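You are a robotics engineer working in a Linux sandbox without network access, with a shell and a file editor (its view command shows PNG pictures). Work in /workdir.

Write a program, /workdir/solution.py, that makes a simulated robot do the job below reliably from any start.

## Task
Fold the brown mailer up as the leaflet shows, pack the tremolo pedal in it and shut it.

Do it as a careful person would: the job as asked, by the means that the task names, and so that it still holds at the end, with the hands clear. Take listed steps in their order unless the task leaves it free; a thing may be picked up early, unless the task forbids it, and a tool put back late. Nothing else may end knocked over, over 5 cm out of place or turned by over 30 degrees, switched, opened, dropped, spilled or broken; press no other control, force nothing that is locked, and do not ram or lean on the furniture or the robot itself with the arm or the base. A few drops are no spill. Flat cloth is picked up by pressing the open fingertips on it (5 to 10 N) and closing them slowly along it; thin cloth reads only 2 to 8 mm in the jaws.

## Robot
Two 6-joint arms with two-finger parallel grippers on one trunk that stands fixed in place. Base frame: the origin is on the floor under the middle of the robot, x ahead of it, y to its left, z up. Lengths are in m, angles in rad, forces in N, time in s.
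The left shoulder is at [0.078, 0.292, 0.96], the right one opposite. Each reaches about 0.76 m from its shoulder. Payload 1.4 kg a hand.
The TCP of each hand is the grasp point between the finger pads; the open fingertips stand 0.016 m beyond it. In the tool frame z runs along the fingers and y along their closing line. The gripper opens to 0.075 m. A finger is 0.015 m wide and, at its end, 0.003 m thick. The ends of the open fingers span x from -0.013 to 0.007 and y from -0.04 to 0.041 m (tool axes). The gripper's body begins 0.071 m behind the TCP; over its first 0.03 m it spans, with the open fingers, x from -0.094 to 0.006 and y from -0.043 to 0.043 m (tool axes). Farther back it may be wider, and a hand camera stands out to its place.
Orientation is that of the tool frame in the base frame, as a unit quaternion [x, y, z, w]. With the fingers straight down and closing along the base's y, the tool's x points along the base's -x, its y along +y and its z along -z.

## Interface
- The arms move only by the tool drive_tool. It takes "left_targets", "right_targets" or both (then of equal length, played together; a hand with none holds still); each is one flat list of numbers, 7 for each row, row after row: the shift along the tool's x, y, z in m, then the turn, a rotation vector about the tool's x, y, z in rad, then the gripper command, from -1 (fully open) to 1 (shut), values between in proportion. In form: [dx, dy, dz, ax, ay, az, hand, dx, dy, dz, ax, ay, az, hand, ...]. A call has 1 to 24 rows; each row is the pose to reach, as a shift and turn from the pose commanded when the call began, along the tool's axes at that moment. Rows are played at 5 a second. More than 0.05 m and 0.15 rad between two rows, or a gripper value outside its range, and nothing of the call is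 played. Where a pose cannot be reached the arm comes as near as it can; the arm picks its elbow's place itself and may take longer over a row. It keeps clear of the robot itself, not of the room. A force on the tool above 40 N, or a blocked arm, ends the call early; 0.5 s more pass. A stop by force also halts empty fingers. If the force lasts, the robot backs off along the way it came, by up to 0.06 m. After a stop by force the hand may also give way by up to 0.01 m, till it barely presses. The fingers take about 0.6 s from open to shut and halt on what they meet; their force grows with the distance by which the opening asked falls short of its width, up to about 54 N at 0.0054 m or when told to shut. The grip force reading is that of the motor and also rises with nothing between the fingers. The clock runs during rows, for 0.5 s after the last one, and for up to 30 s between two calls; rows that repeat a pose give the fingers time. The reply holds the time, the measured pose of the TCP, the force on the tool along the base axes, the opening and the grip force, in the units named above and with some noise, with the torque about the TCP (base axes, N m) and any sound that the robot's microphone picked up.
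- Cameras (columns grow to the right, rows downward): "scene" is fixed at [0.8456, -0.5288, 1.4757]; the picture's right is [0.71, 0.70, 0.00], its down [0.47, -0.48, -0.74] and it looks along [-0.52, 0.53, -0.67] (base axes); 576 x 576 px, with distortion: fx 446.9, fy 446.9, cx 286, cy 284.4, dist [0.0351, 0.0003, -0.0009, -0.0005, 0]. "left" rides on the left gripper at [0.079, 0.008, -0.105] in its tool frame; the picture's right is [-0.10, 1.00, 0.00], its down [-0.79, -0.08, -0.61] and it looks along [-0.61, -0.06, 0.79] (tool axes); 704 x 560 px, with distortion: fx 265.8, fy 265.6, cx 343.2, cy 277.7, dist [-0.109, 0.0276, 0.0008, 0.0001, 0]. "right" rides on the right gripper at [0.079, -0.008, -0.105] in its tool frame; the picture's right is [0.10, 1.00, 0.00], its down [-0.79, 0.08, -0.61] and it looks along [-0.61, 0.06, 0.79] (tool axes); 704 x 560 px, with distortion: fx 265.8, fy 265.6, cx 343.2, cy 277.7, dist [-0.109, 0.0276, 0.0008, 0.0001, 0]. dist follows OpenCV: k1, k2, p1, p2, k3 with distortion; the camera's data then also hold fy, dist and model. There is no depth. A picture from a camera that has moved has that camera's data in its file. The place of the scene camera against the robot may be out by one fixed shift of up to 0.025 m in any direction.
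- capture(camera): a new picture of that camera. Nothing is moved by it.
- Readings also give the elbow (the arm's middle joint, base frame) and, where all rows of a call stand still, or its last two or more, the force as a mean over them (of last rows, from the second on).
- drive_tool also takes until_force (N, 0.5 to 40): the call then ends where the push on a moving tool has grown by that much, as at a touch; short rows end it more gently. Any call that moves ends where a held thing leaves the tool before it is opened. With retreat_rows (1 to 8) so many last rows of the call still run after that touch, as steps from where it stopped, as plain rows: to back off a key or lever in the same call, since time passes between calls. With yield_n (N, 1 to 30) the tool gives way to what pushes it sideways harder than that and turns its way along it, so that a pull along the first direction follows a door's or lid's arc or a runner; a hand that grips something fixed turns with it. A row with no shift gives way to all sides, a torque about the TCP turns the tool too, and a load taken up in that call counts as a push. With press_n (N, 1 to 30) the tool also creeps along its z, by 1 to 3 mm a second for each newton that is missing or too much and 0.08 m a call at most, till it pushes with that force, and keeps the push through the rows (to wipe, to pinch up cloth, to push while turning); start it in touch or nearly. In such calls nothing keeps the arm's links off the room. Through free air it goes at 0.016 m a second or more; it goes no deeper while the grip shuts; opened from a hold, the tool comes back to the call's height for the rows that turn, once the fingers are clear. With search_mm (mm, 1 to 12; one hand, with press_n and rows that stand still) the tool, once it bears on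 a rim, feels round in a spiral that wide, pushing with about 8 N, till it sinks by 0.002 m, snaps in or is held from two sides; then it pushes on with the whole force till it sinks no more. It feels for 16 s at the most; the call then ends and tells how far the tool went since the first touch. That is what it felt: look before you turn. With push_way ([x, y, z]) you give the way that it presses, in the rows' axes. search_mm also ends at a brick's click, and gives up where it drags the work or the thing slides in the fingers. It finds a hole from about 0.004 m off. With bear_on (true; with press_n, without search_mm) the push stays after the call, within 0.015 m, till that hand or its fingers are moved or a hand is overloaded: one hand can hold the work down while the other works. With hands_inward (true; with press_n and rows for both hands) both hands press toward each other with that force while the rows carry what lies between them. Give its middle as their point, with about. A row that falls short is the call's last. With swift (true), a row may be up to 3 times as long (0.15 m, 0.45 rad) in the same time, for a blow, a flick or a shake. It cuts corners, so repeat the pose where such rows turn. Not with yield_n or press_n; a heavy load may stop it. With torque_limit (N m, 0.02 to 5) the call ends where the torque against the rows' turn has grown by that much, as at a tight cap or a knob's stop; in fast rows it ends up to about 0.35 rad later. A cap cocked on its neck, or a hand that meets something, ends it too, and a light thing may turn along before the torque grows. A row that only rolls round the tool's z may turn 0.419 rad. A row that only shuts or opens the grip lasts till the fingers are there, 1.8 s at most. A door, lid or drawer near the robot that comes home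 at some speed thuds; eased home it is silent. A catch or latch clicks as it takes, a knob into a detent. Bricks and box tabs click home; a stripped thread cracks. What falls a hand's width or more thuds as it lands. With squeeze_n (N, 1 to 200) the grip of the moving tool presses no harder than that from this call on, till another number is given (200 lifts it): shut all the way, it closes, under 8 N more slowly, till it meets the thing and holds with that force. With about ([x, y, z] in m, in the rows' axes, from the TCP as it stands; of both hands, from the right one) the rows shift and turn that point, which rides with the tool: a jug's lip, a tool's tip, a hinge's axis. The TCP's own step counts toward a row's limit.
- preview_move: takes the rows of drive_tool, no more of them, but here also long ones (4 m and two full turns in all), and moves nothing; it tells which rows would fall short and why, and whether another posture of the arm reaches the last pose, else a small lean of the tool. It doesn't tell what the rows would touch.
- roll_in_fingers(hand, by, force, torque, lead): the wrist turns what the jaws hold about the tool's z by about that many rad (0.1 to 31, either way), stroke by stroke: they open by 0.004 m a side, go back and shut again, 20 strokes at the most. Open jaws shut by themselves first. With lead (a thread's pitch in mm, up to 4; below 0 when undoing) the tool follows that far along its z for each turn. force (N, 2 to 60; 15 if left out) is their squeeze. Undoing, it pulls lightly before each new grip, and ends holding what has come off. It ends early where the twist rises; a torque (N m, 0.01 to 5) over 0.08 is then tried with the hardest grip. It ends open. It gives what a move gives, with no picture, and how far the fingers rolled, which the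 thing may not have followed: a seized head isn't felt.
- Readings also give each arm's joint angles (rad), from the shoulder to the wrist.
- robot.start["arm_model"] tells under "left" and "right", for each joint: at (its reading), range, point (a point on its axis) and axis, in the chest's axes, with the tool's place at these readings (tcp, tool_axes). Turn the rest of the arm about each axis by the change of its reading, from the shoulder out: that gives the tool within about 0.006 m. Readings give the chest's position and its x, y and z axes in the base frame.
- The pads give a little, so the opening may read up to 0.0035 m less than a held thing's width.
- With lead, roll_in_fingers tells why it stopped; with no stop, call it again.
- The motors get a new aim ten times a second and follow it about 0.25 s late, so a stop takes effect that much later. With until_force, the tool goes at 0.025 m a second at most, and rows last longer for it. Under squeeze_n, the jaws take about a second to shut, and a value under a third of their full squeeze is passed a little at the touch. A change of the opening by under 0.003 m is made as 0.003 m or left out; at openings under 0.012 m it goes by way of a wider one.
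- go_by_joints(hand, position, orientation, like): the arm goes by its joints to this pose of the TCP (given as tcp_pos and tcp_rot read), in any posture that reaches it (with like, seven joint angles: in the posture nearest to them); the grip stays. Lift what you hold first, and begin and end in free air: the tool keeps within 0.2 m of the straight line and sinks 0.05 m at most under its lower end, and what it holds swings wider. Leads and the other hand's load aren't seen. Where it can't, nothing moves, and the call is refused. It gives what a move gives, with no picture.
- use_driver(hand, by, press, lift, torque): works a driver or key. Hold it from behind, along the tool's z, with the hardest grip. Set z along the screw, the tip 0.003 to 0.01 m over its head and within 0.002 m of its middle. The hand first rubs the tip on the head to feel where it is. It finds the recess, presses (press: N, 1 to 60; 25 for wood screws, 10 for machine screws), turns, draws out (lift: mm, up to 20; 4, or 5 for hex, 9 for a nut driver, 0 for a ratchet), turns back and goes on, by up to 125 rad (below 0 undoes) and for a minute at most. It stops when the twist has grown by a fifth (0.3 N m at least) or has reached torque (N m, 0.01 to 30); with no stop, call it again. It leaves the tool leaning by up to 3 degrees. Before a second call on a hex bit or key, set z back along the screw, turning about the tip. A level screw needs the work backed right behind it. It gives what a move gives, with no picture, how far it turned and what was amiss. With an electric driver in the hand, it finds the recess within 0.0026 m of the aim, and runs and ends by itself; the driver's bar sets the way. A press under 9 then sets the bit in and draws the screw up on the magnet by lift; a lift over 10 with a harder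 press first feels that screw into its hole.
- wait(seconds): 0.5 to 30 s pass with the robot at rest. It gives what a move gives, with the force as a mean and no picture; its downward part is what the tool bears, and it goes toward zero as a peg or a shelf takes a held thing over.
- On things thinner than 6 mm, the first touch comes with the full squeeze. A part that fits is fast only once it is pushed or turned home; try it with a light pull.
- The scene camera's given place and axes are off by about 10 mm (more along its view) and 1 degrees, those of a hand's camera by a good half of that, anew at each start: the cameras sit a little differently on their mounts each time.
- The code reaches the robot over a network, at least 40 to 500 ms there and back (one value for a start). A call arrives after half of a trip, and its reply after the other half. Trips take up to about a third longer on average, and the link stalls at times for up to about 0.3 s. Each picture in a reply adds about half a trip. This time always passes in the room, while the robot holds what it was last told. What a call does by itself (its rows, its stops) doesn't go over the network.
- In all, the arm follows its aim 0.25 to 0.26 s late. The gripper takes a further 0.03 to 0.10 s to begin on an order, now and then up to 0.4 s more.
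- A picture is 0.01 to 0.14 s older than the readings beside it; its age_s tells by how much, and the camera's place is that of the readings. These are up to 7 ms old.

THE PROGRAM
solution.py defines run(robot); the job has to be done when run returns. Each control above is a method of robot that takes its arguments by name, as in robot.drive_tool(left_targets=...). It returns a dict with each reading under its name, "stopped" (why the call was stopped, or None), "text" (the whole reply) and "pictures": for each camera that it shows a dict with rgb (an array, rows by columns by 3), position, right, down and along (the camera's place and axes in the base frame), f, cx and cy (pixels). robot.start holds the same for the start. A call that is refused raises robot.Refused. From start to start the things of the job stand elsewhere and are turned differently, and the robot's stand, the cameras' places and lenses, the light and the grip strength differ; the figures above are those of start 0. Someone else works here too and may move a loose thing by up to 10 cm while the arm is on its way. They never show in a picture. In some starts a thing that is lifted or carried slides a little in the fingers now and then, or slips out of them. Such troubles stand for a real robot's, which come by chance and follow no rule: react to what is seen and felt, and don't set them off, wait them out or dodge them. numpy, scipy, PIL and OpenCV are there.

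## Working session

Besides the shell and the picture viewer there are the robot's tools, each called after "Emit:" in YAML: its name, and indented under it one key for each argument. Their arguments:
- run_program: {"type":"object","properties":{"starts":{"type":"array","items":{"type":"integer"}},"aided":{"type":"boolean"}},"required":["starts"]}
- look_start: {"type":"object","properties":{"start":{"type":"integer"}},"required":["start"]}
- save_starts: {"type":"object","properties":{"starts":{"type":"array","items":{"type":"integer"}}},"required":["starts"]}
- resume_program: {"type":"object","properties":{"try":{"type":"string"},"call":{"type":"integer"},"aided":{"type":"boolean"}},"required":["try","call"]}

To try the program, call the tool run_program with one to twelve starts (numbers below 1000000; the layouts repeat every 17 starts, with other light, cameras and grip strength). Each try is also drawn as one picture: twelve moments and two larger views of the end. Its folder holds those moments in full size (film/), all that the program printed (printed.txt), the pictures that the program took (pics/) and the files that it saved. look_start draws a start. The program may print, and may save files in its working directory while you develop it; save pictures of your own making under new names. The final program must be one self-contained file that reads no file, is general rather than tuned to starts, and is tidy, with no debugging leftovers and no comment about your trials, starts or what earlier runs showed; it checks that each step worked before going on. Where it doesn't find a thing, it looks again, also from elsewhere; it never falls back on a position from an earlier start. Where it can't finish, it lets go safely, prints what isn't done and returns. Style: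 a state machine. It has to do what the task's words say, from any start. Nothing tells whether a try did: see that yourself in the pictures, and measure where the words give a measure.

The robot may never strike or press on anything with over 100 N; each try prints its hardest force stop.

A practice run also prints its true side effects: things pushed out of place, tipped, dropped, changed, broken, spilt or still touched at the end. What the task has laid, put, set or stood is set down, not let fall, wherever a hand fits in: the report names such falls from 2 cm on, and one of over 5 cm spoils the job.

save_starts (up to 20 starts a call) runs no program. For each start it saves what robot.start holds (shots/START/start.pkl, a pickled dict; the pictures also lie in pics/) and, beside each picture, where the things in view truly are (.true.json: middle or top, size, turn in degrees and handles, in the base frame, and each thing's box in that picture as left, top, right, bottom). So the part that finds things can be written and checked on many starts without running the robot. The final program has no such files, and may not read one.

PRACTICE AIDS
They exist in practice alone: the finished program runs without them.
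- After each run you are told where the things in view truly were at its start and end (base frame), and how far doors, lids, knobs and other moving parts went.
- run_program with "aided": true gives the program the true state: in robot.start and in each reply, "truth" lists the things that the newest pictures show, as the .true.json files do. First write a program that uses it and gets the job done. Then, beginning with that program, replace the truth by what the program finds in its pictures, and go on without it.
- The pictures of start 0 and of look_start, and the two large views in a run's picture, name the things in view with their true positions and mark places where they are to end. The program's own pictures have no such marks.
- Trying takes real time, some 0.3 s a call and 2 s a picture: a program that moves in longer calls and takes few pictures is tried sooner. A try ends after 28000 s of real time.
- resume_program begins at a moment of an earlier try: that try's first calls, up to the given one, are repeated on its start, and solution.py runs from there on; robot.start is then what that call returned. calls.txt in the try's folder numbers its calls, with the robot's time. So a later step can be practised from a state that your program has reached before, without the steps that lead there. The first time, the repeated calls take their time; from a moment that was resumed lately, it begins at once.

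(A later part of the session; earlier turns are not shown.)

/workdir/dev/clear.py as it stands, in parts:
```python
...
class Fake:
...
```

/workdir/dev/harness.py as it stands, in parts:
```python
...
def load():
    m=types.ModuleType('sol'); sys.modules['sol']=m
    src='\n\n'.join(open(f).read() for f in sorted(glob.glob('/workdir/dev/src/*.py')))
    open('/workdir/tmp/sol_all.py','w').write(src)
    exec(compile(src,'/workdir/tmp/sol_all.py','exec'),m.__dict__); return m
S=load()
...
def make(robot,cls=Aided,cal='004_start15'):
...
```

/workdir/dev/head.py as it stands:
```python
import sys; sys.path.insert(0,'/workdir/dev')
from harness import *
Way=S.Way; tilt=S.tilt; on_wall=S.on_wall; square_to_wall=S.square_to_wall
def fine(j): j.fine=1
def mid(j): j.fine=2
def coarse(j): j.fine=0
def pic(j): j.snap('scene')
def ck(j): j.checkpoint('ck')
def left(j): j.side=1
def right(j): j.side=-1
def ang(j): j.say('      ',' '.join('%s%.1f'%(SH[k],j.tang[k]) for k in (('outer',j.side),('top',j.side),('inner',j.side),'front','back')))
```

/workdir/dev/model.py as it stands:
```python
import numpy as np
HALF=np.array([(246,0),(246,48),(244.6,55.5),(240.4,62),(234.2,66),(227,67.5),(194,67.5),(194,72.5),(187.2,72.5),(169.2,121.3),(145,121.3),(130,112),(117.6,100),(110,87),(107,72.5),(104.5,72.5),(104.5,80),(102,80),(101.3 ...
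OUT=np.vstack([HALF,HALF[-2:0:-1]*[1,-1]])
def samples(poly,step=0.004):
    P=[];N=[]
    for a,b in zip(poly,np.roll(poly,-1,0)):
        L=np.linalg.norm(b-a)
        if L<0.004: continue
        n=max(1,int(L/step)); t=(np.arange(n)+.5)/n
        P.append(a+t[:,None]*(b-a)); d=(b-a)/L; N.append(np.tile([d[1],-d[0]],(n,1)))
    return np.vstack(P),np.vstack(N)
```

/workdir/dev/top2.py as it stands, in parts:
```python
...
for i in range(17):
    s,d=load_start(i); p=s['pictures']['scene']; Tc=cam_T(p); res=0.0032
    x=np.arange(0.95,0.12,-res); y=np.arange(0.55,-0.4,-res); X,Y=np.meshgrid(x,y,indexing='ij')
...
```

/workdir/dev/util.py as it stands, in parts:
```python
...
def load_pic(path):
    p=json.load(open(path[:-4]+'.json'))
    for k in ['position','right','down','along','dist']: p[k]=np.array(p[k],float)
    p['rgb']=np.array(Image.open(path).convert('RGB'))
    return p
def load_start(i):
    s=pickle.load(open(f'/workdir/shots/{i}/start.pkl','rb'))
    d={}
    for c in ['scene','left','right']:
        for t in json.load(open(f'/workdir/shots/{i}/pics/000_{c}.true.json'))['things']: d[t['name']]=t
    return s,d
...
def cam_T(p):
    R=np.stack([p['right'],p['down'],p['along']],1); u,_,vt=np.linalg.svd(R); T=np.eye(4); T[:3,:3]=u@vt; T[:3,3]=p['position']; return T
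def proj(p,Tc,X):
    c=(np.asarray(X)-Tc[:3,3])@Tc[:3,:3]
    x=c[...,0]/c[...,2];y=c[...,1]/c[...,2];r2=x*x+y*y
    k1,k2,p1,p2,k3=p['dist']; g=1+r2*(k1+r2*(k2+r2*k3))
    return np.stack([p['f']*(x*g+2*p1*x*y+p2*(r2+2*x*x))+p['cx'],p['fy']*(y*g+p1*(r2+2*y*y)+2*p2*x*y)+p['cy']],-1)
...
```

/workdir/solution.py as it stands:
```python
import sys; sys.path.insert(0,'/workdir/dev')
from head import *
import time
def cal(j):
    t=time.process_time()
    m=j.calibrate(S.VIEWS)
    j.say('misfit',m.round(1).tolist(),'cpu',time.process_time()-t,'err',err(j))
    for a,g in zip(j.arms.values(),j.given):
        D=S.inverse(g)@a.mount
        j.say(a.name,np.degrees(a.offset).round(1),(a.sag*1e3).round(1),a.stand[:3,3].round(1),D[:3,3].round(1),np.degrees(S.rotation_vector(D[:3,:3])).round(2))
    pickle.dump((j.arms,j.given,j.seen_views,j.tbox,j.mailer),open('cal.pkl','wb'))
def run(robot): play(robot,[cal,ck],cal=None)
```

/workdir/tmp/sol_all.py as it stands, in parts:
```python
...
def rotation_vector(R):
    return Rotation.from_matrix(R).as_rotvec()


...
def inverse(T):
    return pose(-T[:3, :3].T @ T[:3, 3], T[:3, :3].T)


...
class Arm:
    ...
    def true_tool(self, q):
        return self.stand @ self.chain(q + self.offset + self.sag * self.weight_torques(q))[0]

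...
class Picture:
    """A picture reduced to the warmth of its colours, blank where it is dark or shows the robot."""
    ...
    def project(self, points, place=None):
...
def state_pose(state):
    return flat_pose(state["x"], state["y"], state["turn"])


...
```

Emit:
run_program:
  starts: [15,12]
  aided: true

```text
start 15: the program crashed; ended at 43 s after 29 calls; force stops 0; side effects: none; picture: runs/078_start15/film.png
truly, at the start (base frame, m): brown mailer middle [0.38, 0.055, 0.741], turned -80.0 degrees; tremolo pedal middle [0.605, -0.161, 0.756], turned 73.0 degrees; brown mailer inside top [0.384, 0.055, 0.743], turned -80.0 degrees; brown mailer left front ear middle [0.29, 0.141, 0.741], turned to -0.0 degrees (shut 90.0, open 0.0); brown mailer left outer wall middle [0.361, 0.166, 0.741], turned to -0.0 degrees (shut 90.0, open 0.0); brown mailer front wall middle [0.306, 0.042, 0.741], turned to 0.0 degrees (shut 90.0, open 0.0); brown mailer right front ear middle [0.324, -0.056, 0.741], turned to -0.0 degrees (shut 90.0, open 0.0); brown mailer left wall top middle [0.355, 0.198, 0.741], turned to -0.0 degrees (shut 90.0, open 0.0); brown mailer right inner wall middle [0.41, -0.119, 0.741], turned to -0.0 degrees (shut 90.0, open 0.0); brown mailer right wall top middle [0.404, -0.088, 0.741], turned to -0.0 degrees (shut 90.0, open 0.0); brown mailer right outer wall middle [0.399, -0.056, 0.741], turned to -0.0 degrees (shut 90.0, open 0.0); brown mailer left inner wall middle [0.35, 0.229, 0.741], turned to -0.0 degrees (shut 90.0, open 0.0); brown mailer left back ear middle [0.436, 0.166, 0.741], turned to 0.0 degrees (shut 90.0, open 0.0); brown mailer back wall middle [0.454, 0.068, 0.741], turned to -0.0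 degrees (shut 90.0, open 0.0); brown mailer right back ear middle [0.469, -0.031, 0.741], turned to 0.0 degrees (shut 90.0, open 0.0); brown mailer left lid wing middle [0.511, 0.172, 0.741], turned to 0.0 degrees (shut 90.0, open 0.0)
truly, at the end (base frame, m): brown mailer middle [0.38, 0.055, 0.741], turned -80.0 degrees; tremolo pedal middle [0.605, -0.161, 0.756], turned 73.0 degrees; brown mailer inside top [0.384, 0.055, 0.743], turned -80.0 degrees; brown mailer right wall top middle [0.404, -0.088, 0.741], turned to -0.0 degrees (shut 90.0, open 0.0); brown mailer right inner wall middle [0.41, -0.119, 0.741], turned to -0.0 degrees (shut 90.0, open 0.0); brown mailer left wall top middle [0.355, 0.198, 0.741], turned to -0.0 degrees (shut 90.0, open 0.0); brown mailer right back ear middle [0.469, -0.031, 0.741], turned to 0.0 degrees (shut 90.0, open 0.0); brown mailer right outer wall middle [0.399, -0.056, 0.741], turned to -0.0 degrees (shut 90.0, open 0.0); brown mailer left inner wall middle [0.35, 0.229, 0.741], turned to -0.0 degrees (shut 90.0, open 0.0); brown mailer left outer wall middle [0.361, 0.166, 0.741], turned to -0.0 degrees (shut 90.0, open 0.0); brown mailer left back ear middle [0.436, 0.166, 0.741], turned to 0.0 degrees (shut 90.0, open 0.0); brown mailer right lid wing middle [0.542, -0.011, 0.741], turned to 0.0 degrees (shut 90.0, open 0.0); brown mailer right front ear middle [0.324, -0.056, 0.741], turned to -0.0 degrees (shut 90.0, open 0.0); brown mailer left lid wing middle [0.511, 0.172, 0.741], turned to 0.0 degrees (shut 90.0, open 0.0); brown mailer left front ear middle [0.29, 0.141, 0.741], turned to -0.0 degrees (shut 90.0, open 0.0); tremolo footswitch middle [0.611, -0.134, 0.778], slid to -0.0 (shut 0.0, open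 0.003)
truly, parts that move: brown mailer left front ear turns from 90 (shut) to 0 (open) degrees: -0 at the start, -0 to -0 on the way, -0 at the end; brown mailer left outer wall turns from 90 (shut) to 0 (open) degrees: -0 at the start, -0 to -0 on the way, -0 at the end; brown mailer front wall turns from 90 (shut) to 0 (open) degrees: 0 at the start, 0 to 0 on the way, 0 at the end; brown mailer right front ear turns from 90 (shut) to 0 (open) degrees: -0 at the start, -0 to -0 on the way, -0 at the end; brown mailer left wall top turns from 90 (shut) to 0 (open) degrees: -0 at the start, -0 to -0 on the way, -0 at the end; brown mailer right inner wall turns from 90 (shut) to 0 (open) degrees: -0 at the start, -0 to -0 on the way, -0 at the end; brown mailer right wall top turns from 90 (shut) to 0 (open) degrees: -0 at the start, -0 to -0 on the way, -0 at the end; brown mailer right outer wall turns from 90 (shut) to 0 (open) degrees: -0 at the start, -0 to -0 on the way, -0 at the end
Traceback (most recent call last):
  File "solution.py", line 12, in run
    def run(robot): play(robot,[cal,ck],cal=None)
                    ~~~~^^^^^^^^^^^^^^^^^^^^^^^^^
  File "/workdir/dev/harness.py", line 90, in play
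    if callable(name): name(j); continue
                       ~~~~^^^
  File "/workdir/dev/head.py", line 8, in ck
    def ck(j): j.checkpoint('ck')
               ~~~~~~~~~~~~^^^^^^
  File "/workdir/dev/harness.py", line 60, in checkpoint
    pickle.dump(d,open('/workdir/tmp/ck/%s.pkl'%ckname(s.lastreply()),'wb'))
    ~~~~~~~~~~~^^^^^^^^^^^^^^^^^^^^^^^^^^^^^^^^^^^^^^^^^^^^^^^^^^^^^^^^^^^^^
AttributeError: Can't get local object 'block.<locals>.<lambda>'

start 12: the program crashed; ended at 51 s after 29 calls; force stops 0; side effects: none; picture: runs/078_start12/film.png
truly, at the start (base frame, m): brown mailer middle [0.301, 0.073, 0.741], turned -9.0 degrees; tremolo pedal middle [0.565, -0.128, 0.756], turned 162.0 degrees; brown mailer inside top [0.301, 0.077, 0.743], turned -9.0 degrees; brown mailer back wall middle [0.313, 0.148, 0.741], turned to -0.0 degrees (shut 90.0, open 0.0); brown mailer lid middle [0.325, 0.221, 0.741], turned to -0.0 degrees (shut 90.0, open 0.0); brown mailer left back ear middle [0.214, 0.162, 0.741], turned to 0.0 degrees (shut 90.0, open 0.0); brown mailer left lid wing middle [0.233, 0.235, 0.741], turned to 0.0 degrees (shut 90.0, open 0.0); brown mailer right back ear middle [0.411, 0.13, 0.741], turned to 0.0 degrees (shut 90.0, open 0.0); brown mailer right lid wing middle [0.416, 0.206, 0.741], turned to 0.0 degrees (shut 90.0, open 0.0); brown mailer left outer wall middle [0.19, 0.091, 0.741], turned to -0.0 degrees (shut 90.0, open 0.0); brown mailer tuck flap middle [0.336, 0.29, 0.741], turned to -0.0 degrees (shut 90.0, open 0.0); brown mailer right outer wall middle [0.412, 0.055, 0.741], turned to -0.0 degrees (shut 90.0, open 0.0); brown mailer left wall top middle [0.158, 0.097, 0.741], turned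 to -0.0 degrees (shut 90.0, open 0.0); brown mailer front wall middle [0.289, -0.001, 0.741], turned to 0.0 degrees (shut 90.0, open 0.0); brown mailer right wall top middle [0.444, 0.05, 0.741], turned to -0.0 degrees (shut 90.0, open 0.0); brown mailer left front ear middle [0.19, 0.016, 0.741], turned to -0.0 degrees (shut 90.0, open 0.0)
truly, at the end (base frame, m): brown mailer middle [0.301, 0.073, 0.741], turned -9.0 degrees; tremolo pedal middle [0.565, -0.128, 0.756], turned 162.0 degrees; brown mailer inside top [0.301, 0.077, 0.743], turned -9.0 degrees; brown mailer right lid wing middle [0.416, 0.206, 0.741], turned to 0.0 degrees (shut 90.0, open 0.0); tremolo footswitch middle [0.537, -0.121, 0.778], slid to -0.0 (shut 0.0, open 0.003); brown mailer lid middle [0.325, 0.221, 0.741], turned to -0.0 degrees (shut 90.0, open 0.0); brown mailer right back ear middle [0.411, 0.13, 0.741], turned to 0.0 degrees (shut 90.0, open 0.0); brown mailer right front ear middle [0.387, -0.016, 0.741], turned to -0.0 degrees (shut 90.0, open 0.0); brown mailer tuck flap middle [0.336, 0.29, 0.741], turned to -0.0 degrees (shut 90.0, open 0.0); brown mailer back wall middle [0.313, 0.148, 0.741], turned to -0.0 degrees (shut 90.0, open 0.0); tremolo rate knob middle [0.589, -0.136, 0.777], turned to 140.0 degrees (shut 0.0, open 270.0); brown mailer right inner wall middle [0.475, 0.045, 0.741], turned to -0.0 degrees (shut 90.0, open 0.0); brown mailer right wall top middle [0.444, 0.05, 0.741], turned to -0.0 degrees (shut 90.0, open 0.0); brown mailer right outer wall middle [0.412, 0.055, 0.741], turned to -0.0 degrees (shut 90.0, open 0.0); brown mailer left lid wing middle [0.233, 0.235, 0.741], turned to 0.0 degrees (shut 90.0, open 0.0); brown mailer front wall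 middle [0.289, -0.001, 0.741], turned to 0.0 degrees (shut 90.0, open 0.0)
truly, parts that move: brown mailer back wall turns from 90 (shut) to 0 (open) degrees: -0 at the start, -0 to -0 on the way, -0 at the end; brown mailer lid turns from 90 (shut) to 0 (open) degrees: -0 at the start, -0 to -0 on the way, -0 at the end; brown mailer left back ear turns from 90 (shut) to 0 (open) degrees: 0 at the start, 0 to 0 on the way, 0 at the end; brown mailer left lid wing turns from 90 (shut) to 0 (open) degrees: 0 at the start, 0 to 0 on the way, 0 at the end; brown mailer right back ear turns from 90 (shut) to 0 (open) degrees: 0 at the start, 0 to 0 on the way, 0 at the end; brown mailer right lid wing turns from 90 (shut) to 0 (open) degrees: 0 at the start, 0 to 0 on the way, 0 at the end; brown mailer left outer wall turns from 90 (shut) to 0 (open) degrees: -0 at the start, -0 to -0 on the way, -0 at the end; brown mailer tuck flap turns from 90 (shut) to 0 (open) degrees: -0 at the start, -0 to -0 on the way, -0 at the end
Traceback (most recent call last):
  File "solution.py", line 12, in run
    def run(robot): play(robot,[cal,ck],cal=None)
                    ~~~~^^^^^^^^^^^^^^^^^^^^^^^^^
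  File "/workdir/dev/harness.py", line 90, in play
    if callable(name): name(j); continue
                       ~~~~^^^
  File "/workdir/dev/head.py", line 8, in ck
    def ck(j): j.checkpoint('ck')
               ~~~~~~~~~~~~^^^^^^
  File "/workdir/dev/harness.py", line 60, in checkpoint
    pickle.dump(d,open('/workdir/tmp/ck/%s.pkl'%ckname(s.lastreply()),'wb'))
    ~~~~~~~~~~~^^^^^^^^^^^^^^^^^^^^^^^^^^^^^^^^^^^^^^^^^^^^^^^^^^^^^^^^^^^^^
AttributeError: Can't get local object 'block.<locals>.<lambda>'
```

```bash
cd /workdir; for d in $(ls -d runs/*/ | tail -2); do echo $d; grep -v '^[0-9]* calib' $d/log.txt; done
```

```text
runs/078_start12/
misfit [1.0, 2.1, 0.5, 0.7, 1.8, 1.3, 2.9, 1.5, 1.2, 1.0, 1.1, 1.6, 1.2, 1.3, 1.0, 1.4, 1.2, 1.4] cpu 26.252743072 err [-4.9, 19.9, -0.6]
left [ 0.4 -0.2  0.7  2.9 -0.4 -0.8] [ 0.  -0.4  1.9 -0.4  0.6 -0. ] [-0.3 -1.1 -1.3] [ 5.2 -3.1  1.1] [-0.03 -0.12 -0.16]
right [-0.1  0.   0.8  4.   1.4 -1.7] [-0.  -0.7  2.2  0.9 -0.3  0. ] [ 0.8  1.1 -2.5] [-6.5  5.4 -3.5] [-0.13  0.14  0.13]
== ck call 29 t=51 
runs/078_start15/
misfit [0.7, 0.7, 0.2, 1.3, 1.1, 0.9, 0.9, 0.8, 1.4, 1.5, 1.6, 0.9, 1.2, 1.5, 2.3, 1.2, 1.9, 1.2, 1.4] cpu 19.742292484 err [-6.6, -1.5, -0.1]
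left [-0.4 -0.7  0.3  1.  -1.7  0.8] [ 0.   0.2  1.3  2.4 -0.7  0. ] [ 0.2  1.7 -2.2] [-2.7  0.6  1.1] [0.28 0.34 0.26]
right [ 0.1  0.2 -0.3  1.1  0.2 -4.2] [0.  0.1 0.2 3.1 2.2 0. ] [-0.2 -1.5 -2.2] [ 9.  -3.9 23.6] [ 0.15  0.58 -0.08]
== ck call 29 t=43 
```

```bash
cd /workdir/dev; cat > /tmp/c1.py <<'E'
import sys; sys.path.insert(0,'/workdir/dev')
from clear import *
from util import load_pic
from PIL import Image
arms,given,seen,tbox,mailer=pickle.load(open('/workdir/runs/078_start15/cal.pkl','rb'))
j=make(Fake()); C=pickle.load(open('/workdir/tmp/cal.pkl','rb'))
for k,v in C.items(): print(k,np.round(v[0][:6]*57.3,1),np.round(v[0][6:15]*1000,1))
for s,a in arms.items():
    b=j.arms[s]
    for arm,q,*_ in seen:
        if arm is a:
            A=S.inverse(S.state_pose(mailer))@a.true_tool(q)@S.TIP; B=S.inverse(tbox)@b.true_tool(q)@S.TIP
            print(a.name,(A[:3,3]-B[:3,3]).round(1),np.degrees(S.rotation_vector(A[:3,:3]@B[:3,:3].T)).round(1))
ims=[]
for run in ('078_start15','078_start12'):
  arms,given,seen,tbox,mailer=pickle.load(open('/workdir/runs/%s/cal.pkl'%run,'rb'))
  for s,a in arms.items():
    f=sorted(glob.glob('/workdir/runs/%s/pics/*%s.png'%(run,a.name)))
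    for ff,w in ((f[0],75),(f[2],0)):
        p=load_pic(ff); pic=S.Picture(p,a.mount,(1,1),[])
        K=5; im=cv2.resize((255*(p['rgb']/255.)**.7).astype(np.uint8),None,fx=K,fy=K,interpolation=cv2.INTER_CUBIC)
        for sg in (1,-1):
            for x in (7,-6):
                for t in (0,3):
                    u=(pic.project(np.array([x,sg*(w/2+t),16.]))+.5)*K; cv2.circle(im,tuple(u.astype(int)),3,(255,0,0),-1)
        c=(pic.project(np.array([0,0,16.]))*K).astype(int)
        ims.append(im[c[1]-100:c[1]+150,c[0]-450:c[0]+450] if w else im[c[1]-100:c[1]+150,c[0]-150:c[0]+150])
        print(ff)
Image.fromarray(np.vstack([np.hstack(ims[k:k+2]) for k in range(0,8,2)])).save('/workdir/tmp/a.png')
E
python3 /tmp/c1.py
```

```text
('004_start6', 'left') [-2.9  2.2 -5.2  7.8 -0.8 -0.3] [ -3.9   6.3   3.4  -2.1  -2.   -0.6  16.3   0.6 -27.2]
('004_start6', 'right') [-0.2  0.8  0.5 -0.5 -0.5  2.8] [-0.8  2.1 -9.7  3.4 -2.8 -0.2 -0.5  0.2 -2.5]
('004_start15', 'left') [-1.4  0.3 -1.2  1.3 -1.3  0.3] [-3.2  1.2  1.1  2.9  2.4  2.   1.1  0.2 -5.1]
('004_start15', 'right') [-0.5  1.4 -1.2  1.2  0.2 -4.3] [ 7.1 -3.2 22.4  1.2  5.7  0.9  0.8  1.2 12.4]
('004_start8', 'left') [ 0.4 -1.4 -0.3 -0.9  1.  -0.1] [-3.4  4.5 -4.5  8.2  4.4  3.9 -0.1  0.4  0.5]
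('004_start8', 'right') [-0.7  1.4 -1.1  1.8 -0.3 -1.8] [ -0.9  -7.   13.  -10.    2.6   0.8   0.4  -0.4   1.4]
left [ 1.1 -0.6  0. ] [-0.5 -0.3 -0.1]
left [-0.3 -0.2  0.8] [-0.5  0.1 -0.3]
left [ 1.2  0.  -0.4] [-0.9 -0.4 -0.5]
left [ 0.5  1.  -1.5] [-0.9 -0.1 -0.2]
left [ 0.7  0.2 -0.5] [-0.8 -0.2 -0.4]
left [ 1.   0.1 -0.6] [-0.9 -0.3 -0.4]
left [ 0.6 -0.2 -0. ] [-0.7 -0.2 -0.1]
left [ 0.4 -0.1 -0.1] [-0.6 -0.2 -0.1]
left [ 0.6 -0.7  0.9] [-0.4 -0.  -0.1]
right [-0.1 -1.8  0.5] [-0.  -0.2 -0.1]
right [-0.2 -1.5  0.5] [-0.1 -0.1 -0.1]
right [-0.1 -2.1  0.1] [ 0.2 -0.4 -0.1]
right [ 0.  -2.7  0.2] [ 0.2 -0.3 -0.1]
right [-0.2 -2.2  0.2] [ 0.1 -0.3 -0.1]
right [-0.2 -2.3  0.3] [ 0.2 -0.4 -0.1]
right [-0.1 -2.3  0.8] [ 0.  -0.2 -0.1]
right [ 0.  -2.2  0.7] [ 0.  -0.2 -0.1]
right [ 0.3 -1.7  0.8] [-0.1 -0.1 -0.1]
/workdir/runs/078_start15/pics/000_left.png
/workdir/runs/078_start15/pics/006_left.png
/workdir/runs/078_start15/pics/000_right.png
/workdir/runs/078_start15/pics/007_right.png
/workdir/runs/078_start12/pics/000_left.png
/workdir/runs/078_start12/pics/007_left.png
/workdir/runs/078_start12/pics/000_right.png
/workdir/runs/078_start12/pics/008_right.png
```

View /workdir/tmp/a.png

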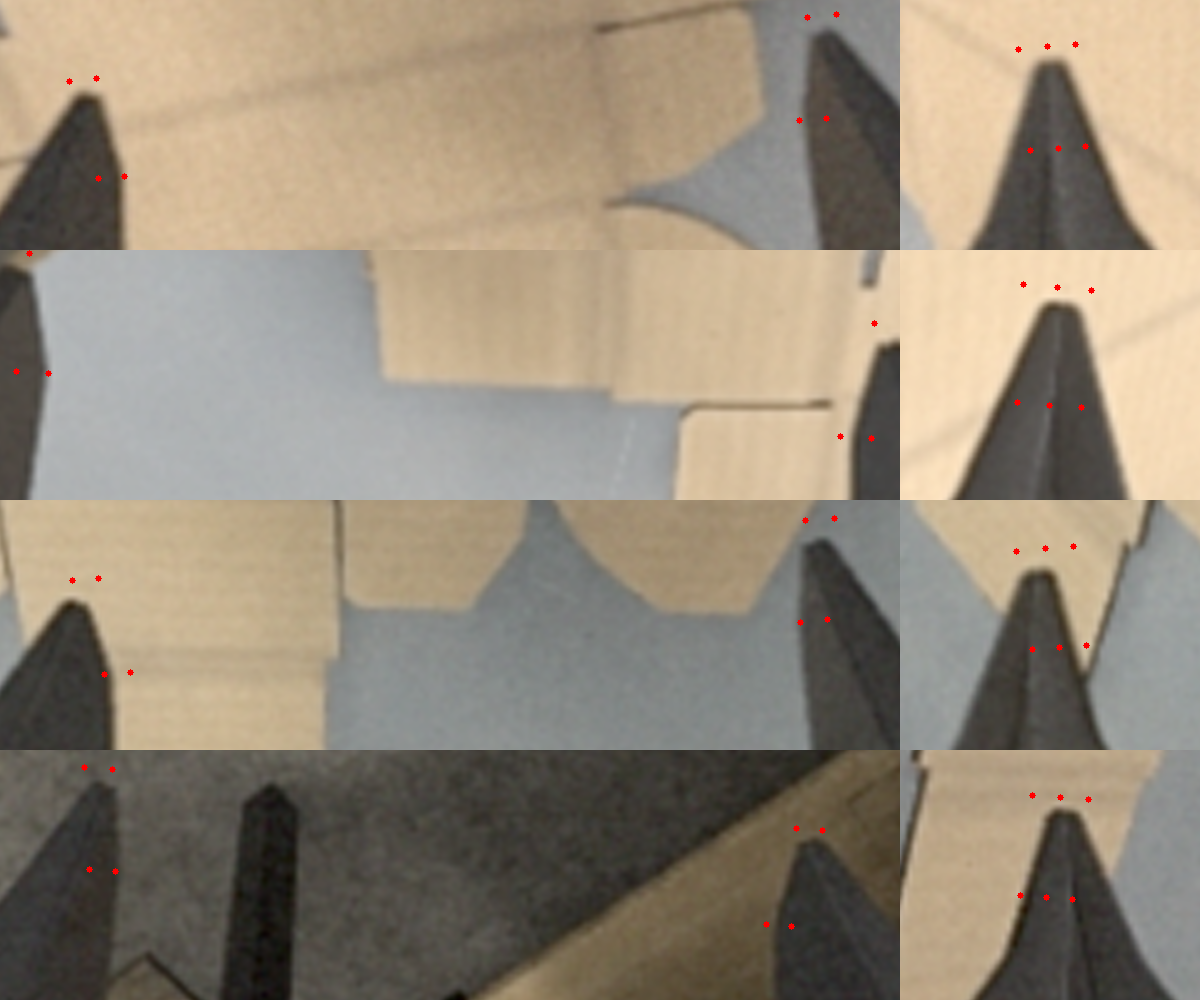

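```bash
cd /workdir; for d in runs/078_start15 runs/078_start12; do ls --full-time $d | awk '{print $7,$9}' | tr '\n' ' '; echo; ls --full-time $d/pics | awk '{print $7}' | sed -n '2p;$p'; done; cat dev/top2.py; cd dev; python3 - <<'E'
from util import *
ims=[]
for i in (2,5,6,8,11,4,1,0):
    s,d=load_start(i); p=s['pictures']['scene']
    X,Y=np.meshgrid(np.arange(.85,.15,-.002),np.arange(.4,-.45,-.002),indexing='ij')
    px=proj(p,cam_T(p),np.stack([X,Y,X*0+.74],-1)).astype(np.float32)
    im=cv2.remap(p['rgb'],px[...,0],px[...,1],cv2.INTER_LINEAR)
    def P(x,y): return (int((.4-y)/.002),int((.85-x)/.002))
    for x in np.arange(.2,.85,.1):
        for y in np.arange(-.4,.41,.1): cv2.circle(im,P(x,y),1,(255,255,0),-1)
    cv2.circle(im,P(.63,-.17),25,(255,0,0),1); cv2.putText(im,str(i),(5,20),0,.7,(255,255,0),2)
    ims.append(im)
Image.fromarray(np.vstack([np.hstack(ims[:4]),np.hstack(ims[4:])])).save('/workdir/tmp/a.png')
E
```

```text
  15:18:03.831467813 cal.pkl 00:00:00.000000000 calls.txt 15:18:31.615498642 film 00:00:00.000000000 film.png 15:18:17.811498642 log.txt 15:17:51.319498642 pics 15:18:17.819498642 printed.txt 15:16:18.222156098 solution.py 15:18:17.863498642 texts.txt 15:18:17.815498642 trace.pkl 
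00:00:00.000000000
00:00:00.000000000
  15:18:21.051498642 cal.pkl 00:00:00.000000000 calls.txt 15:18:55.679498642 film 00:00:00.000000000 film.png 15:18:42.123498642 log.txt 15:18:06.662915908 pics 15:18:42.131498642 printed.txt 15:16:18.000132298 solution.py 15:18:42.159498642 texts.txt 15:18:42.129899786 trace.pkl 
00:00:00.000000000
00:00:00.000000000
from util import *
from model import OUT
ims=[]
for i in range(17):
    s,d=load_start(i); p=s['pictures']['scene']; Tc=cam_T(p); res=0.0032
    x=np.arange(0.95,0.12,-res); y=np.arange(0.55,-0.4,-res); X,Y=np.meshgrid(x,y,indexing='ij')
    px=proj(p,Tc,np.stack([X,Y,X*0+0.74],-1)).astype(np.float32)
    im=cv2.remap(p['rgb'],px[...,0],px[...,1],cv2.INTER_LINEAR).copy()
    f=lambda P:np.stack([(0.55-P[:,1])/res,(0.95-P[:,0])/res],1).astype(np.int32)
    P=OUT+[0.42,0.04]; cv2.polylines(im,[f(P)],True,(0,255,255))
    for gx in np.arange(.2,.91,.1):
        for gy in np.arange(-.3,.51,.1): cv2.circle(im,tuple(f(np.array([[gx,gy]]))[0].tolist()),1,(255,0,0) if abs(gy)>.01 else (255,255,0),-1)
    cv2.putText(im,'%d'%i,(5,15),0,0.5,(255,255,0)); ims.append(im)
ims+= [ims[0]*0]
Image.fromarray(np.vstack([np.hstack(ims[k:k+6]) for k in range(0,18,6)])).save('../tmp/a.png')
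```

View /workdir/tmp/a.png

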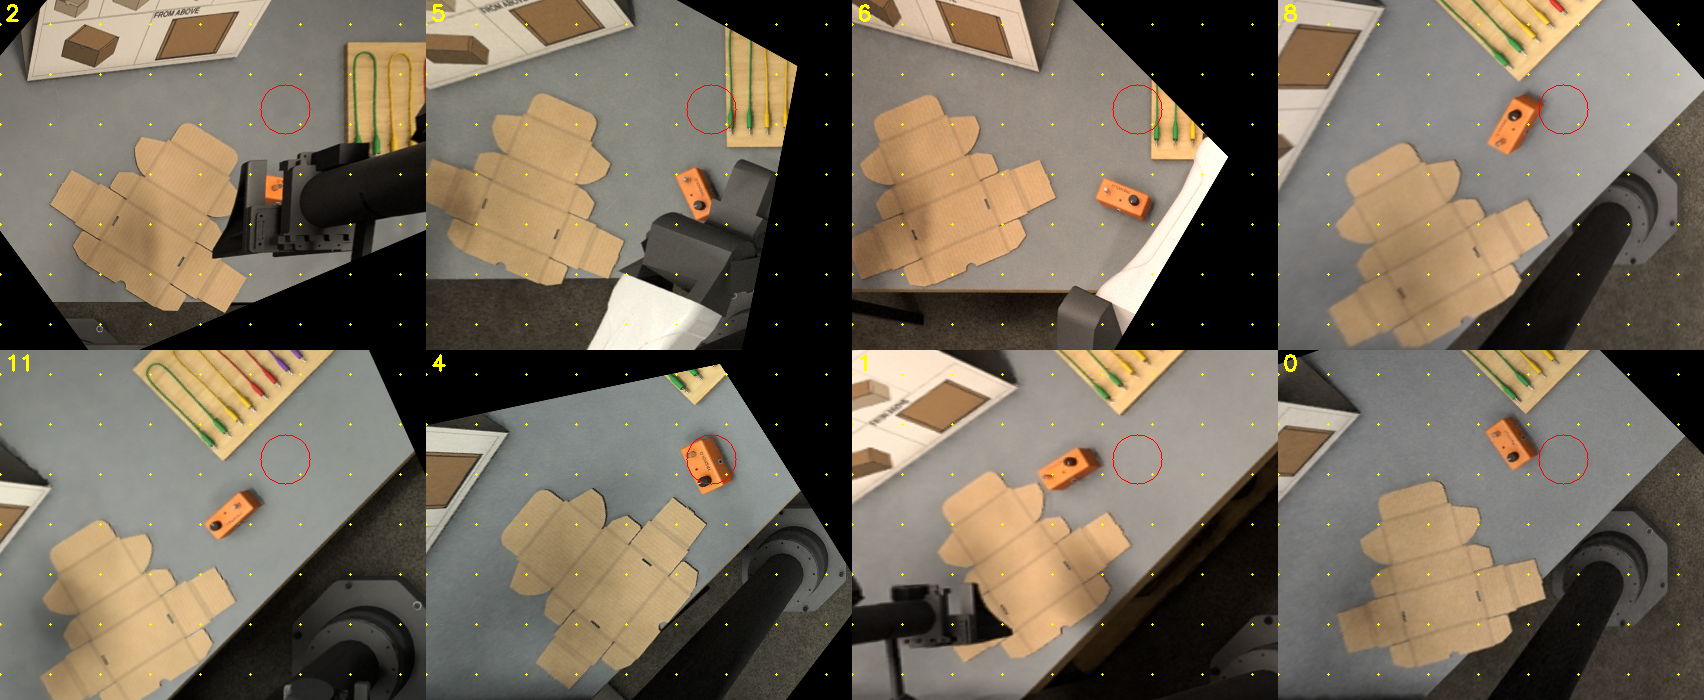

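```bash
cd /workdir; for r in 060 065 069 070 071 072 073 074 075 076 077; do echo "-- $r: $(tail -n +3 runs/${r}_start15/solution.py | tr '\n' ' ' | cut -c1-260)"; grep '^==' runs/${r}_start15/log.txt | cut -c1-150; done
```

```text
-- 060: Way=S.Way; tilt=S.tilt; on_wall=S.on_wall; square_to_wall=S.square_to_wall def fine(j): j.fine=1 def mid(j): j.fine=2 def coarse(j): j.fine=0 def pic(j): j.snap('scene') def run(robot):     play(robot,[coarse,'raise_front','locate','brace',('fold_ear',-1),('fo
== raise_front call 44 t=135 lfe-15 F88 rfe-15 lbe-15 B76 rbe-15 lw25
== locate call 45 t=136 lfe-15 F88 rfe-15 lbe-15 B76 rbe-15 lw25
== brace call 48 t=142 lfe-15 F88 rfe-15 lbe-15 B76 rbe-15 lw25
== fold_ear[-1] call 52 t=153 lfe-15 F88 rfe55 lbe-15 B76 rbe-15 lw25
== fold_ear[1] call 56 t=165 lfe-15 F88 rfe55 lbe-15 B81 rbe50 lw25
== set_ears call 60 t=179 lfe-15 F74 rfe89 lbe-15 B73 rbe88 lw25
== square_walls call 65 t=198 lfe-15 F88 rfe89 lbe-15 B82 rbe88 lw25 rw7
== locate call 66 t=199 lfe-15 F88 rfe89 lbe-15 B82 rbe88 lw25 rw7
== raise_side call 77 t=226 lfe-15 F88 rfe89 ri21 rt31 ro36 lbe-15 B82 rbe88 lw25 rw7
== locate call 78 t=226 lfe-15 F88 rfe89 ri21 rt31 ro36 lbe-15 B82 rbe88 lw25 rw7
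== roll_side call 99 t=253 lfe-15 F88 rfe89 ri109 rt70 ro90 lbe-15 B82 rbe89 lw25 rw7
-- 065: def seat(self):     self.move([Way([0, -78, 85], tilt(5, -25, 0), 0), Way([0, -78, 63])]); ang(self)     for f in (8,16,24):         self.move([Way(force=[0, 0, -f])],settle=1); ang(self)     self.move([Way([0, -79, 80], force=[0, 0, 0])], step=10); ang(self) 
== locate call 46 t=137 lfe-15 F88 rfe-15 lbe-15 B76 rbe-15 lw25
== hold_front call 49 t=145 lfe-15 F90 rfe-15 lbe-15 B76 rbe-15 lw25
== locate call 50 t=146 lfe-15 F90 rfe-15 lbe-15 B76 rbe-15 lw25
== fold_ear[-1] call 54 t=156 lfe-15 F90 rfe52 lbe-15 B76 rbe-15 lw25
== fold_ear[1] call 58 t=168 lfe-15 F90 rfe52 lbe-15 B86 rbe50 lw25
== set_ears call 62 t=183 lfe-15 F90 rfe92 lbe-15 B67 rbe92 lw25
== locate call 63 t=184 lfe-15 F90 rfe92 lbe-15 B67 rbe92 lw25
== raise_side call 74 t=211 lfe-15 F90 rfe92 ri16 rt38 ro24 lbe-15 B68 rbe92 lw25
== locate call 75 t=212 lfe-15 F90 rfe92 ri16 rt38 ro24 lbe-15 B68 rbe92 lw25
== square_back call 79 t=224 lfe-15 F90 rfe92 ri16 rt38 ro24 lbe-15 B69 rbe92 lw25
== locate call 80 t=225 lfe-15 F90 rfe92 ri16 rt38 ro24 lbe-15 B69 rbe92 lw25
== roll_side call 90 t=244 lfe-15 F90 rfe89 ri13 rt38 ro70 lbe-15 B70 rbe92 lw25
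-- 069: def run(robot):     play(robot,[mid,'raise_side','locate','square_back','locate',mid,'roll_side',ang]) 
== raise_side call 73 t=211 lfe-15 F90 rfe92 ri21 rt34 ro26 lbe-15 B68 rbe92 lw25
== locate call 74 t=212 lfe-15 F90 rfe92 ri21 rt34 ro26 lbe-15 B68 rbe92 lw25
== square_back call 78 t=225 lfe-15 F90 rfe92 ri21 rt34 ro26 lbe-15 B88 rbe92 lw25
== locate call 79 t=226 lfe-15 F90 rfe92 ri21 rt34 ro26 lbe-15 B88 rbe92 lw25
== roll_side call 91 t=252 lfe-15 F90 rfe89 ri95 rt84 ro90 lbe-15 B88 rbe89 lw25
-- 070: def up(j): j.move([Way([-20, -170, 110],tilt(0,-32))]) def run(robot):     play(robot,[up,('drag_box',S.flat_pose(412,12,0)),'release_front',left,'locate','hold_front','locate',('fold_ear',-1),('fold_ear',1),'set_ears','locate','raise_side','locate','square_ba
== drag_box call 95 t=258 lfe-15 F90 rfe89 ri95 rt84 ro90 lbe-15 B88 rbe89 lw25
== release_front call 99 t=264 lfe-15 F90 rfe89 ri95 rt84 ro90 lbe-15 B88 rbe89 lw25
== locate call 100 t=265 lfe-15 F90 rfe89 ri95 rt84 ro90 lbe-15 B88 rbe89 lw25
== hold_front call 103 t=274 lfe-15 F90 rfe89 ri95 rt84 ro90 lbe-15 B89 rbe89 lw25
== locate call 104 t=276 lfe-15 F90 rfe89 ri95 rt84 ro90 lbe-15 B89 rbe89 lw25
== fold_ear[-1] call 108 t=285 lfe58 F90 rfe89 ri95 rt84 ro90 lbe-15 B89 rbe89 lw25
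== fold_ear[1] call 112 t=297 lfe58 F90 rfe89 ri95 rt84 ro90 lbe51 B89 rbe89 lw25
== set_ears call 116 t=311 lfe58 F91 rfe89 ri95 rt84 ro90 lbe51 B91 rbe89 lw31
== locate call 117 t=312 lfe58 F91 rfe89 ri95 rt84 ro90 lbe51 B91 rbe89 lw31
== raise_side call 127 t=339 lfe58 F90 rfe89 ri95 rt84 ro90 lbe51 B89 rbe89 lw41 L8
== locate call 128 t=340 lfe58 F90 rfe89 ri95 rt84 ro90 lbe51 B89 rbe89 lw41 L8
== square_back call 132 t=352 lfe58 F90 rfe89 ri95 rt84 ro90 lbe51 B90 rbe89 lw40 L8
== locate call 133 t=353 lfe58 F90 rfe89 ri95 rt84 ro90 lbe51 B90 rbe89 lw40 L8
== roll_side call 145 t=380 lfe58 F90 rfe89 ri95 rt84 ro90 lbe51 B88 rbe89 lw82
-- 071: def run(robot):     play(robot,['flatten_wing','locate',('fold_ear',-1),('fold_ear',1),'set_ears','locate','raise_side','locate','square_back','locate',mid,'roll_side',ang]) 
== flatten_wing call 107 t=285 lfe-15 F90 rfe89 ri95 rt84 ro90 lbe-15 B88 rbe89 lw-4
== locate call 108 t=286 lfe-15 F90 rfe89 ri95 rt84 ro90 lbe-15 B88 rbe89 lw-4
== fold_ear[-1] call 112 t=299 lfe58 F90 rfe89 ri95 rt84 ro90 lbe-15 B88 rbe89 lw-4
== fold_ear[1] call 116 t=310 lfe58 F90 rfe89 ri95 rt84 ro90 lbe51 B89 rbe89 lw-4
== set_ears call 120 t=324 lfe93 F89 rfe89 ri95 rt84 ro90 lbe94 B88 rbe89 lw-4
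== locate call 121 t=326 lfe93 F89 rfe89 ri95 rt84 ro90 lbe94 B88 rbe89 lw-4
== raise_side call 131 t=353 lfe93 lo62 F90 rfe89 lt38 ri95 rt84 ro90 li15 lbe94 B89 rbe89 lw-4
== locate call 132 t=354 lfe93 lo62 F90 rfe89 lt38 ri95 rt84 ro90 li15 lbe94 B89 rbe89 lw-4
== square_back call 136 t=366 lfe93 lo62 F91 rfe89 lt38 ri95 rt84 ro90 li15 lbe94 B91 rbe89 lw-4
== locate call 137 t=367 lfe93 lo62 F91 rfe89 lt38 ri95 rt84 ro90 li15 lbe94 B91 rbe89 lw-4
== roll_side call 149 t=396 lfe89 lo90 F90 rfe89 lt86 ri95 rt84 ro90 li93 lbe89 B90 rbe89 lw-4
-- 072: def look(j):     j.side=-1; c=j.tpedal['centre']; box=j.box; j.box=S.flat_pose(c[0]*1000,c[1]*1000,0)     j.move([Way([-40,0,110],tilt(0,-20),75)]); j.snap('right')     j.move([Way([-20,0,55],tilt(0,-20),75)]); j.snap('right')     j.move([Way([0,-30,60],tilt(0
== release_front call 154 t=404 lfe89 lo90 F90 rfe89 lt86 ri95 rt84 ro90 li93 lbe89 B90 rbe89 lw-4
== locate call 155 t=405 lfe89 lo90 F90 rfe89 lt86 ri95 rt84 ro90 li93 lbe89 B90 rbe89 lw-4
== ck call 164 t=416 lfe89 lo90 F90 rfe89 lt86 ri95 rt84 ro90 li93 lbe89 B90 rbe89 lw-4
-- 073: def pedal(j):     t=j.tpedal; c=t['centre']; R=tilt(32,0,90)     j.take_pedal(S.flat_pose(c[0]*1000,c[1]*1000,t['yaw']-90),R); j.say(j.tpedal); j.pack(R); j.say(j.tpedal) def run(robot):     play(robot,['locate',mid,pedal,pic,ck,'locate',left,'hold_front2',fin
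== locate call 165 t=417 lfe89 lo90 F90 rfe89 lt86 ri95 rt84 ro90 li93 lbe89 B90 rbe89 lw-4
== ck call 175 t=439 lfe89 lo90 F90 rfe89 lt86 ri95 rt84 ro90 li93 lbe89 B90 rbe89 lw-3
== locate call 176 t=440 lfe89 lo90 F90 rfe89 lt86 ri95 rt84 ro90 li93 lbe89 B90 rbe89 lw-3
== hold_front2 call 179 t=448 lfe89 lo90 F90 rfe89 lt86 ri95 rt84 ro90 li93 lbe89 B90 rbe89 lw-3
== fold_wing call 197 t=478 lfe89 lo90 F90 rfe89 lt86 ri95 rt84 ro90 li93 lbe89 B89 rbe89 lw103
== release_front2 call 201 t=485 lfe89 lo90 F90 rfe89 lt86 ri95 rt84 ro90 li93 lbe89 B89 rbe89 lw103
== locate call 202 t=486 lfe89 lo90 F90 rfe89 lt86 ri95 rt84 ro90 li93 lbe89 B89 rbe89 lw103
== hold_front2 call 205 t=494 lfe89 lo90 F90 rfe89 lt86 ri95 rt84 ro90 li93 lbe89 B89 rbe89 lw103
== fold_wing call 223 t=521 lfe89 lo90 F90 rfe89 lt86 ri95 rt84 ro90 li93 lbe89 B89 rbe89 lw103 rw103
== ck call 225 t=523 lfe89 lo90 F90 rfe89 lt86 ri95 rt84 ro90 li93 lbe89 B89 rbe89 lw103 rw103
== bend_tuck call 238 t=541 lfe89 lo90 F90 rfe89 lt86 ri95 rt84 ro90 li93 lbe89 B89 rbe89 lw103 rw103 T39
== flatten_tuck call 254 t=566 lfe89 lo90 F90 rfe89 lt85 ri95 rt84 ro90 li94 lbe89 B89 rbe89 lw103 rw102 L24 T-6
== release_front2 call 259 t=572 lfe89 lo90 F90 rfe89 lt85 ri95 rt84 ro90 li94 lbe89 B89 rbe89 lw103 rw102 L24 T-5
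== shut_lid call 273 t=591 lfe89 lo90 F90 rfe89 lt85 ri95 rt84 ro90 li94 lbe89 B91 rbe89 lw102 rw102 L57 T-3
-- 074: def run(robot):     play(robot,['locate',left,mid,'hold_front2','fold_wing','release_front2','locate',right,'hold_front2','fold_wing','bend_tuck',fine,'flatten_tuck',pic]) 
== locate call 177 t=441 lfe89 lo90 F90 rfe89 lt86 ri95 rt84 ro90 li93 lbe89 B90 rbe89 lw-3
== hold_front2 call 180 t=450 lfe89 lo90 F90 rfe89 lt86 ri95 rt84 ro90 li93 lbe89 B90 rbe89 lw-3
== fold_wing call 184 t=464 lfe89 lo90 F90 rfe89 lt86 ri95 rt84 ro90 li93 lbe89 B89 rbe89 lw87
== release_front2 call 188 t=471 lfe89 lo90 F90 rfe89 lt86 ri95 rt84 ro90 li93 lbe89 B89 rbe89 lw87
== locate call 189 t=472 lfe89 lo90 F90 rfe89 lt86 ri95 rt84 ro90 li93 lbe89 B89 rbe89 lw87
== hold_front2 call 192 t=479 lfe89 lo90 F90 rfe89 lt86 ri95 rt84 ro90 li93 lbe89 B89 rbe89 lw87
== fold_wing call 196 t=492 lfe89 lo90 F90 rfe89 lt86 ri95 rt84 ro90 li94 lbe89 B89 rbe89 lw87 rw87
== bend_tuck call 200 t=504 lfe89 lo90 F90 rfe89 lt86 ri95 rt84 ro90 li94 lbe89 B89 rbe89 lw87 rw87 T40
== flatten_tuck call 216 t=527 lfe89 lo90 F90 rfe89 lt86 ri95 rt84 ro90 li94 lbe89 B89 rbe89 lw87 rw87 L3 T172
-- 075: def run(robot):     play(robot,[mid,'release_front2',fine,'shut_lid',pic]) 
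== release_front2 call 220 t=533 lfe89 lo90 F90 rfe89 lt86 ri95 rt84 ro90 li94 lbe89 B89 rbe89 lw87 rw87 L3 T172
== shut_lid call 235 t=552 lfe89 lo90 F89 rfe89 lt86 ri95 rt84 ro90 li94 lbe89 B90 rbe89 lw87 rw87 L19 T98
-- 076: def w(j): j.call('wait',seconds=10) def run(robot):     play(robot,[fine,'shut_lid',w,pic,ck]) 
== shut_lid call 235 t=552 lfe89 lo90 F89 rfe89 lt86 ri95 rt84 ro90 li94 lbe89 B91 rbe89 lw88 rw88 L60 T107
== ck call 238 t=564 lfe89 lo90 F89 rfe89 lt86 ri95 rt84 ro90 li94 lbe89 B91 rbe89 lw88 rw88 L60 T107
-- 077: def w(j): j.call('wait',seconds=10) def run(robot):     play(robot,[fine,'flatten_tuck',mid,'release_front2',fine,'shut_lid',w,pic,ck]) 
== flatten_tuck call 211 t=518 lfe89 lo90 F90 rfe89 lt86 ri95 rt84 ro90 li94 lbe89 B90 rbe89 lw87 rw87 L5 T131
== release_front2 call 215 t=524 lfe89 lo90 F90 rfe89 lt86 ri95 rt84 ro90 li94 lbe89 B90 rbe89 lw87 rw87 L5 T131
== shut_lid call 227 t=540 lfe89 lo90 F89 rfe89 lt86 ri95 rt84 ro90 li94 lbe89 B91 rbe89 lw89 rw89 L91 T89
== ck call 230 t=551 lfe89 lo90 F89 rfe89 lt86 ri95 rt84 ro90 li94 lbe89 B91 rbe89 lw89 rw89 L91 T89
```

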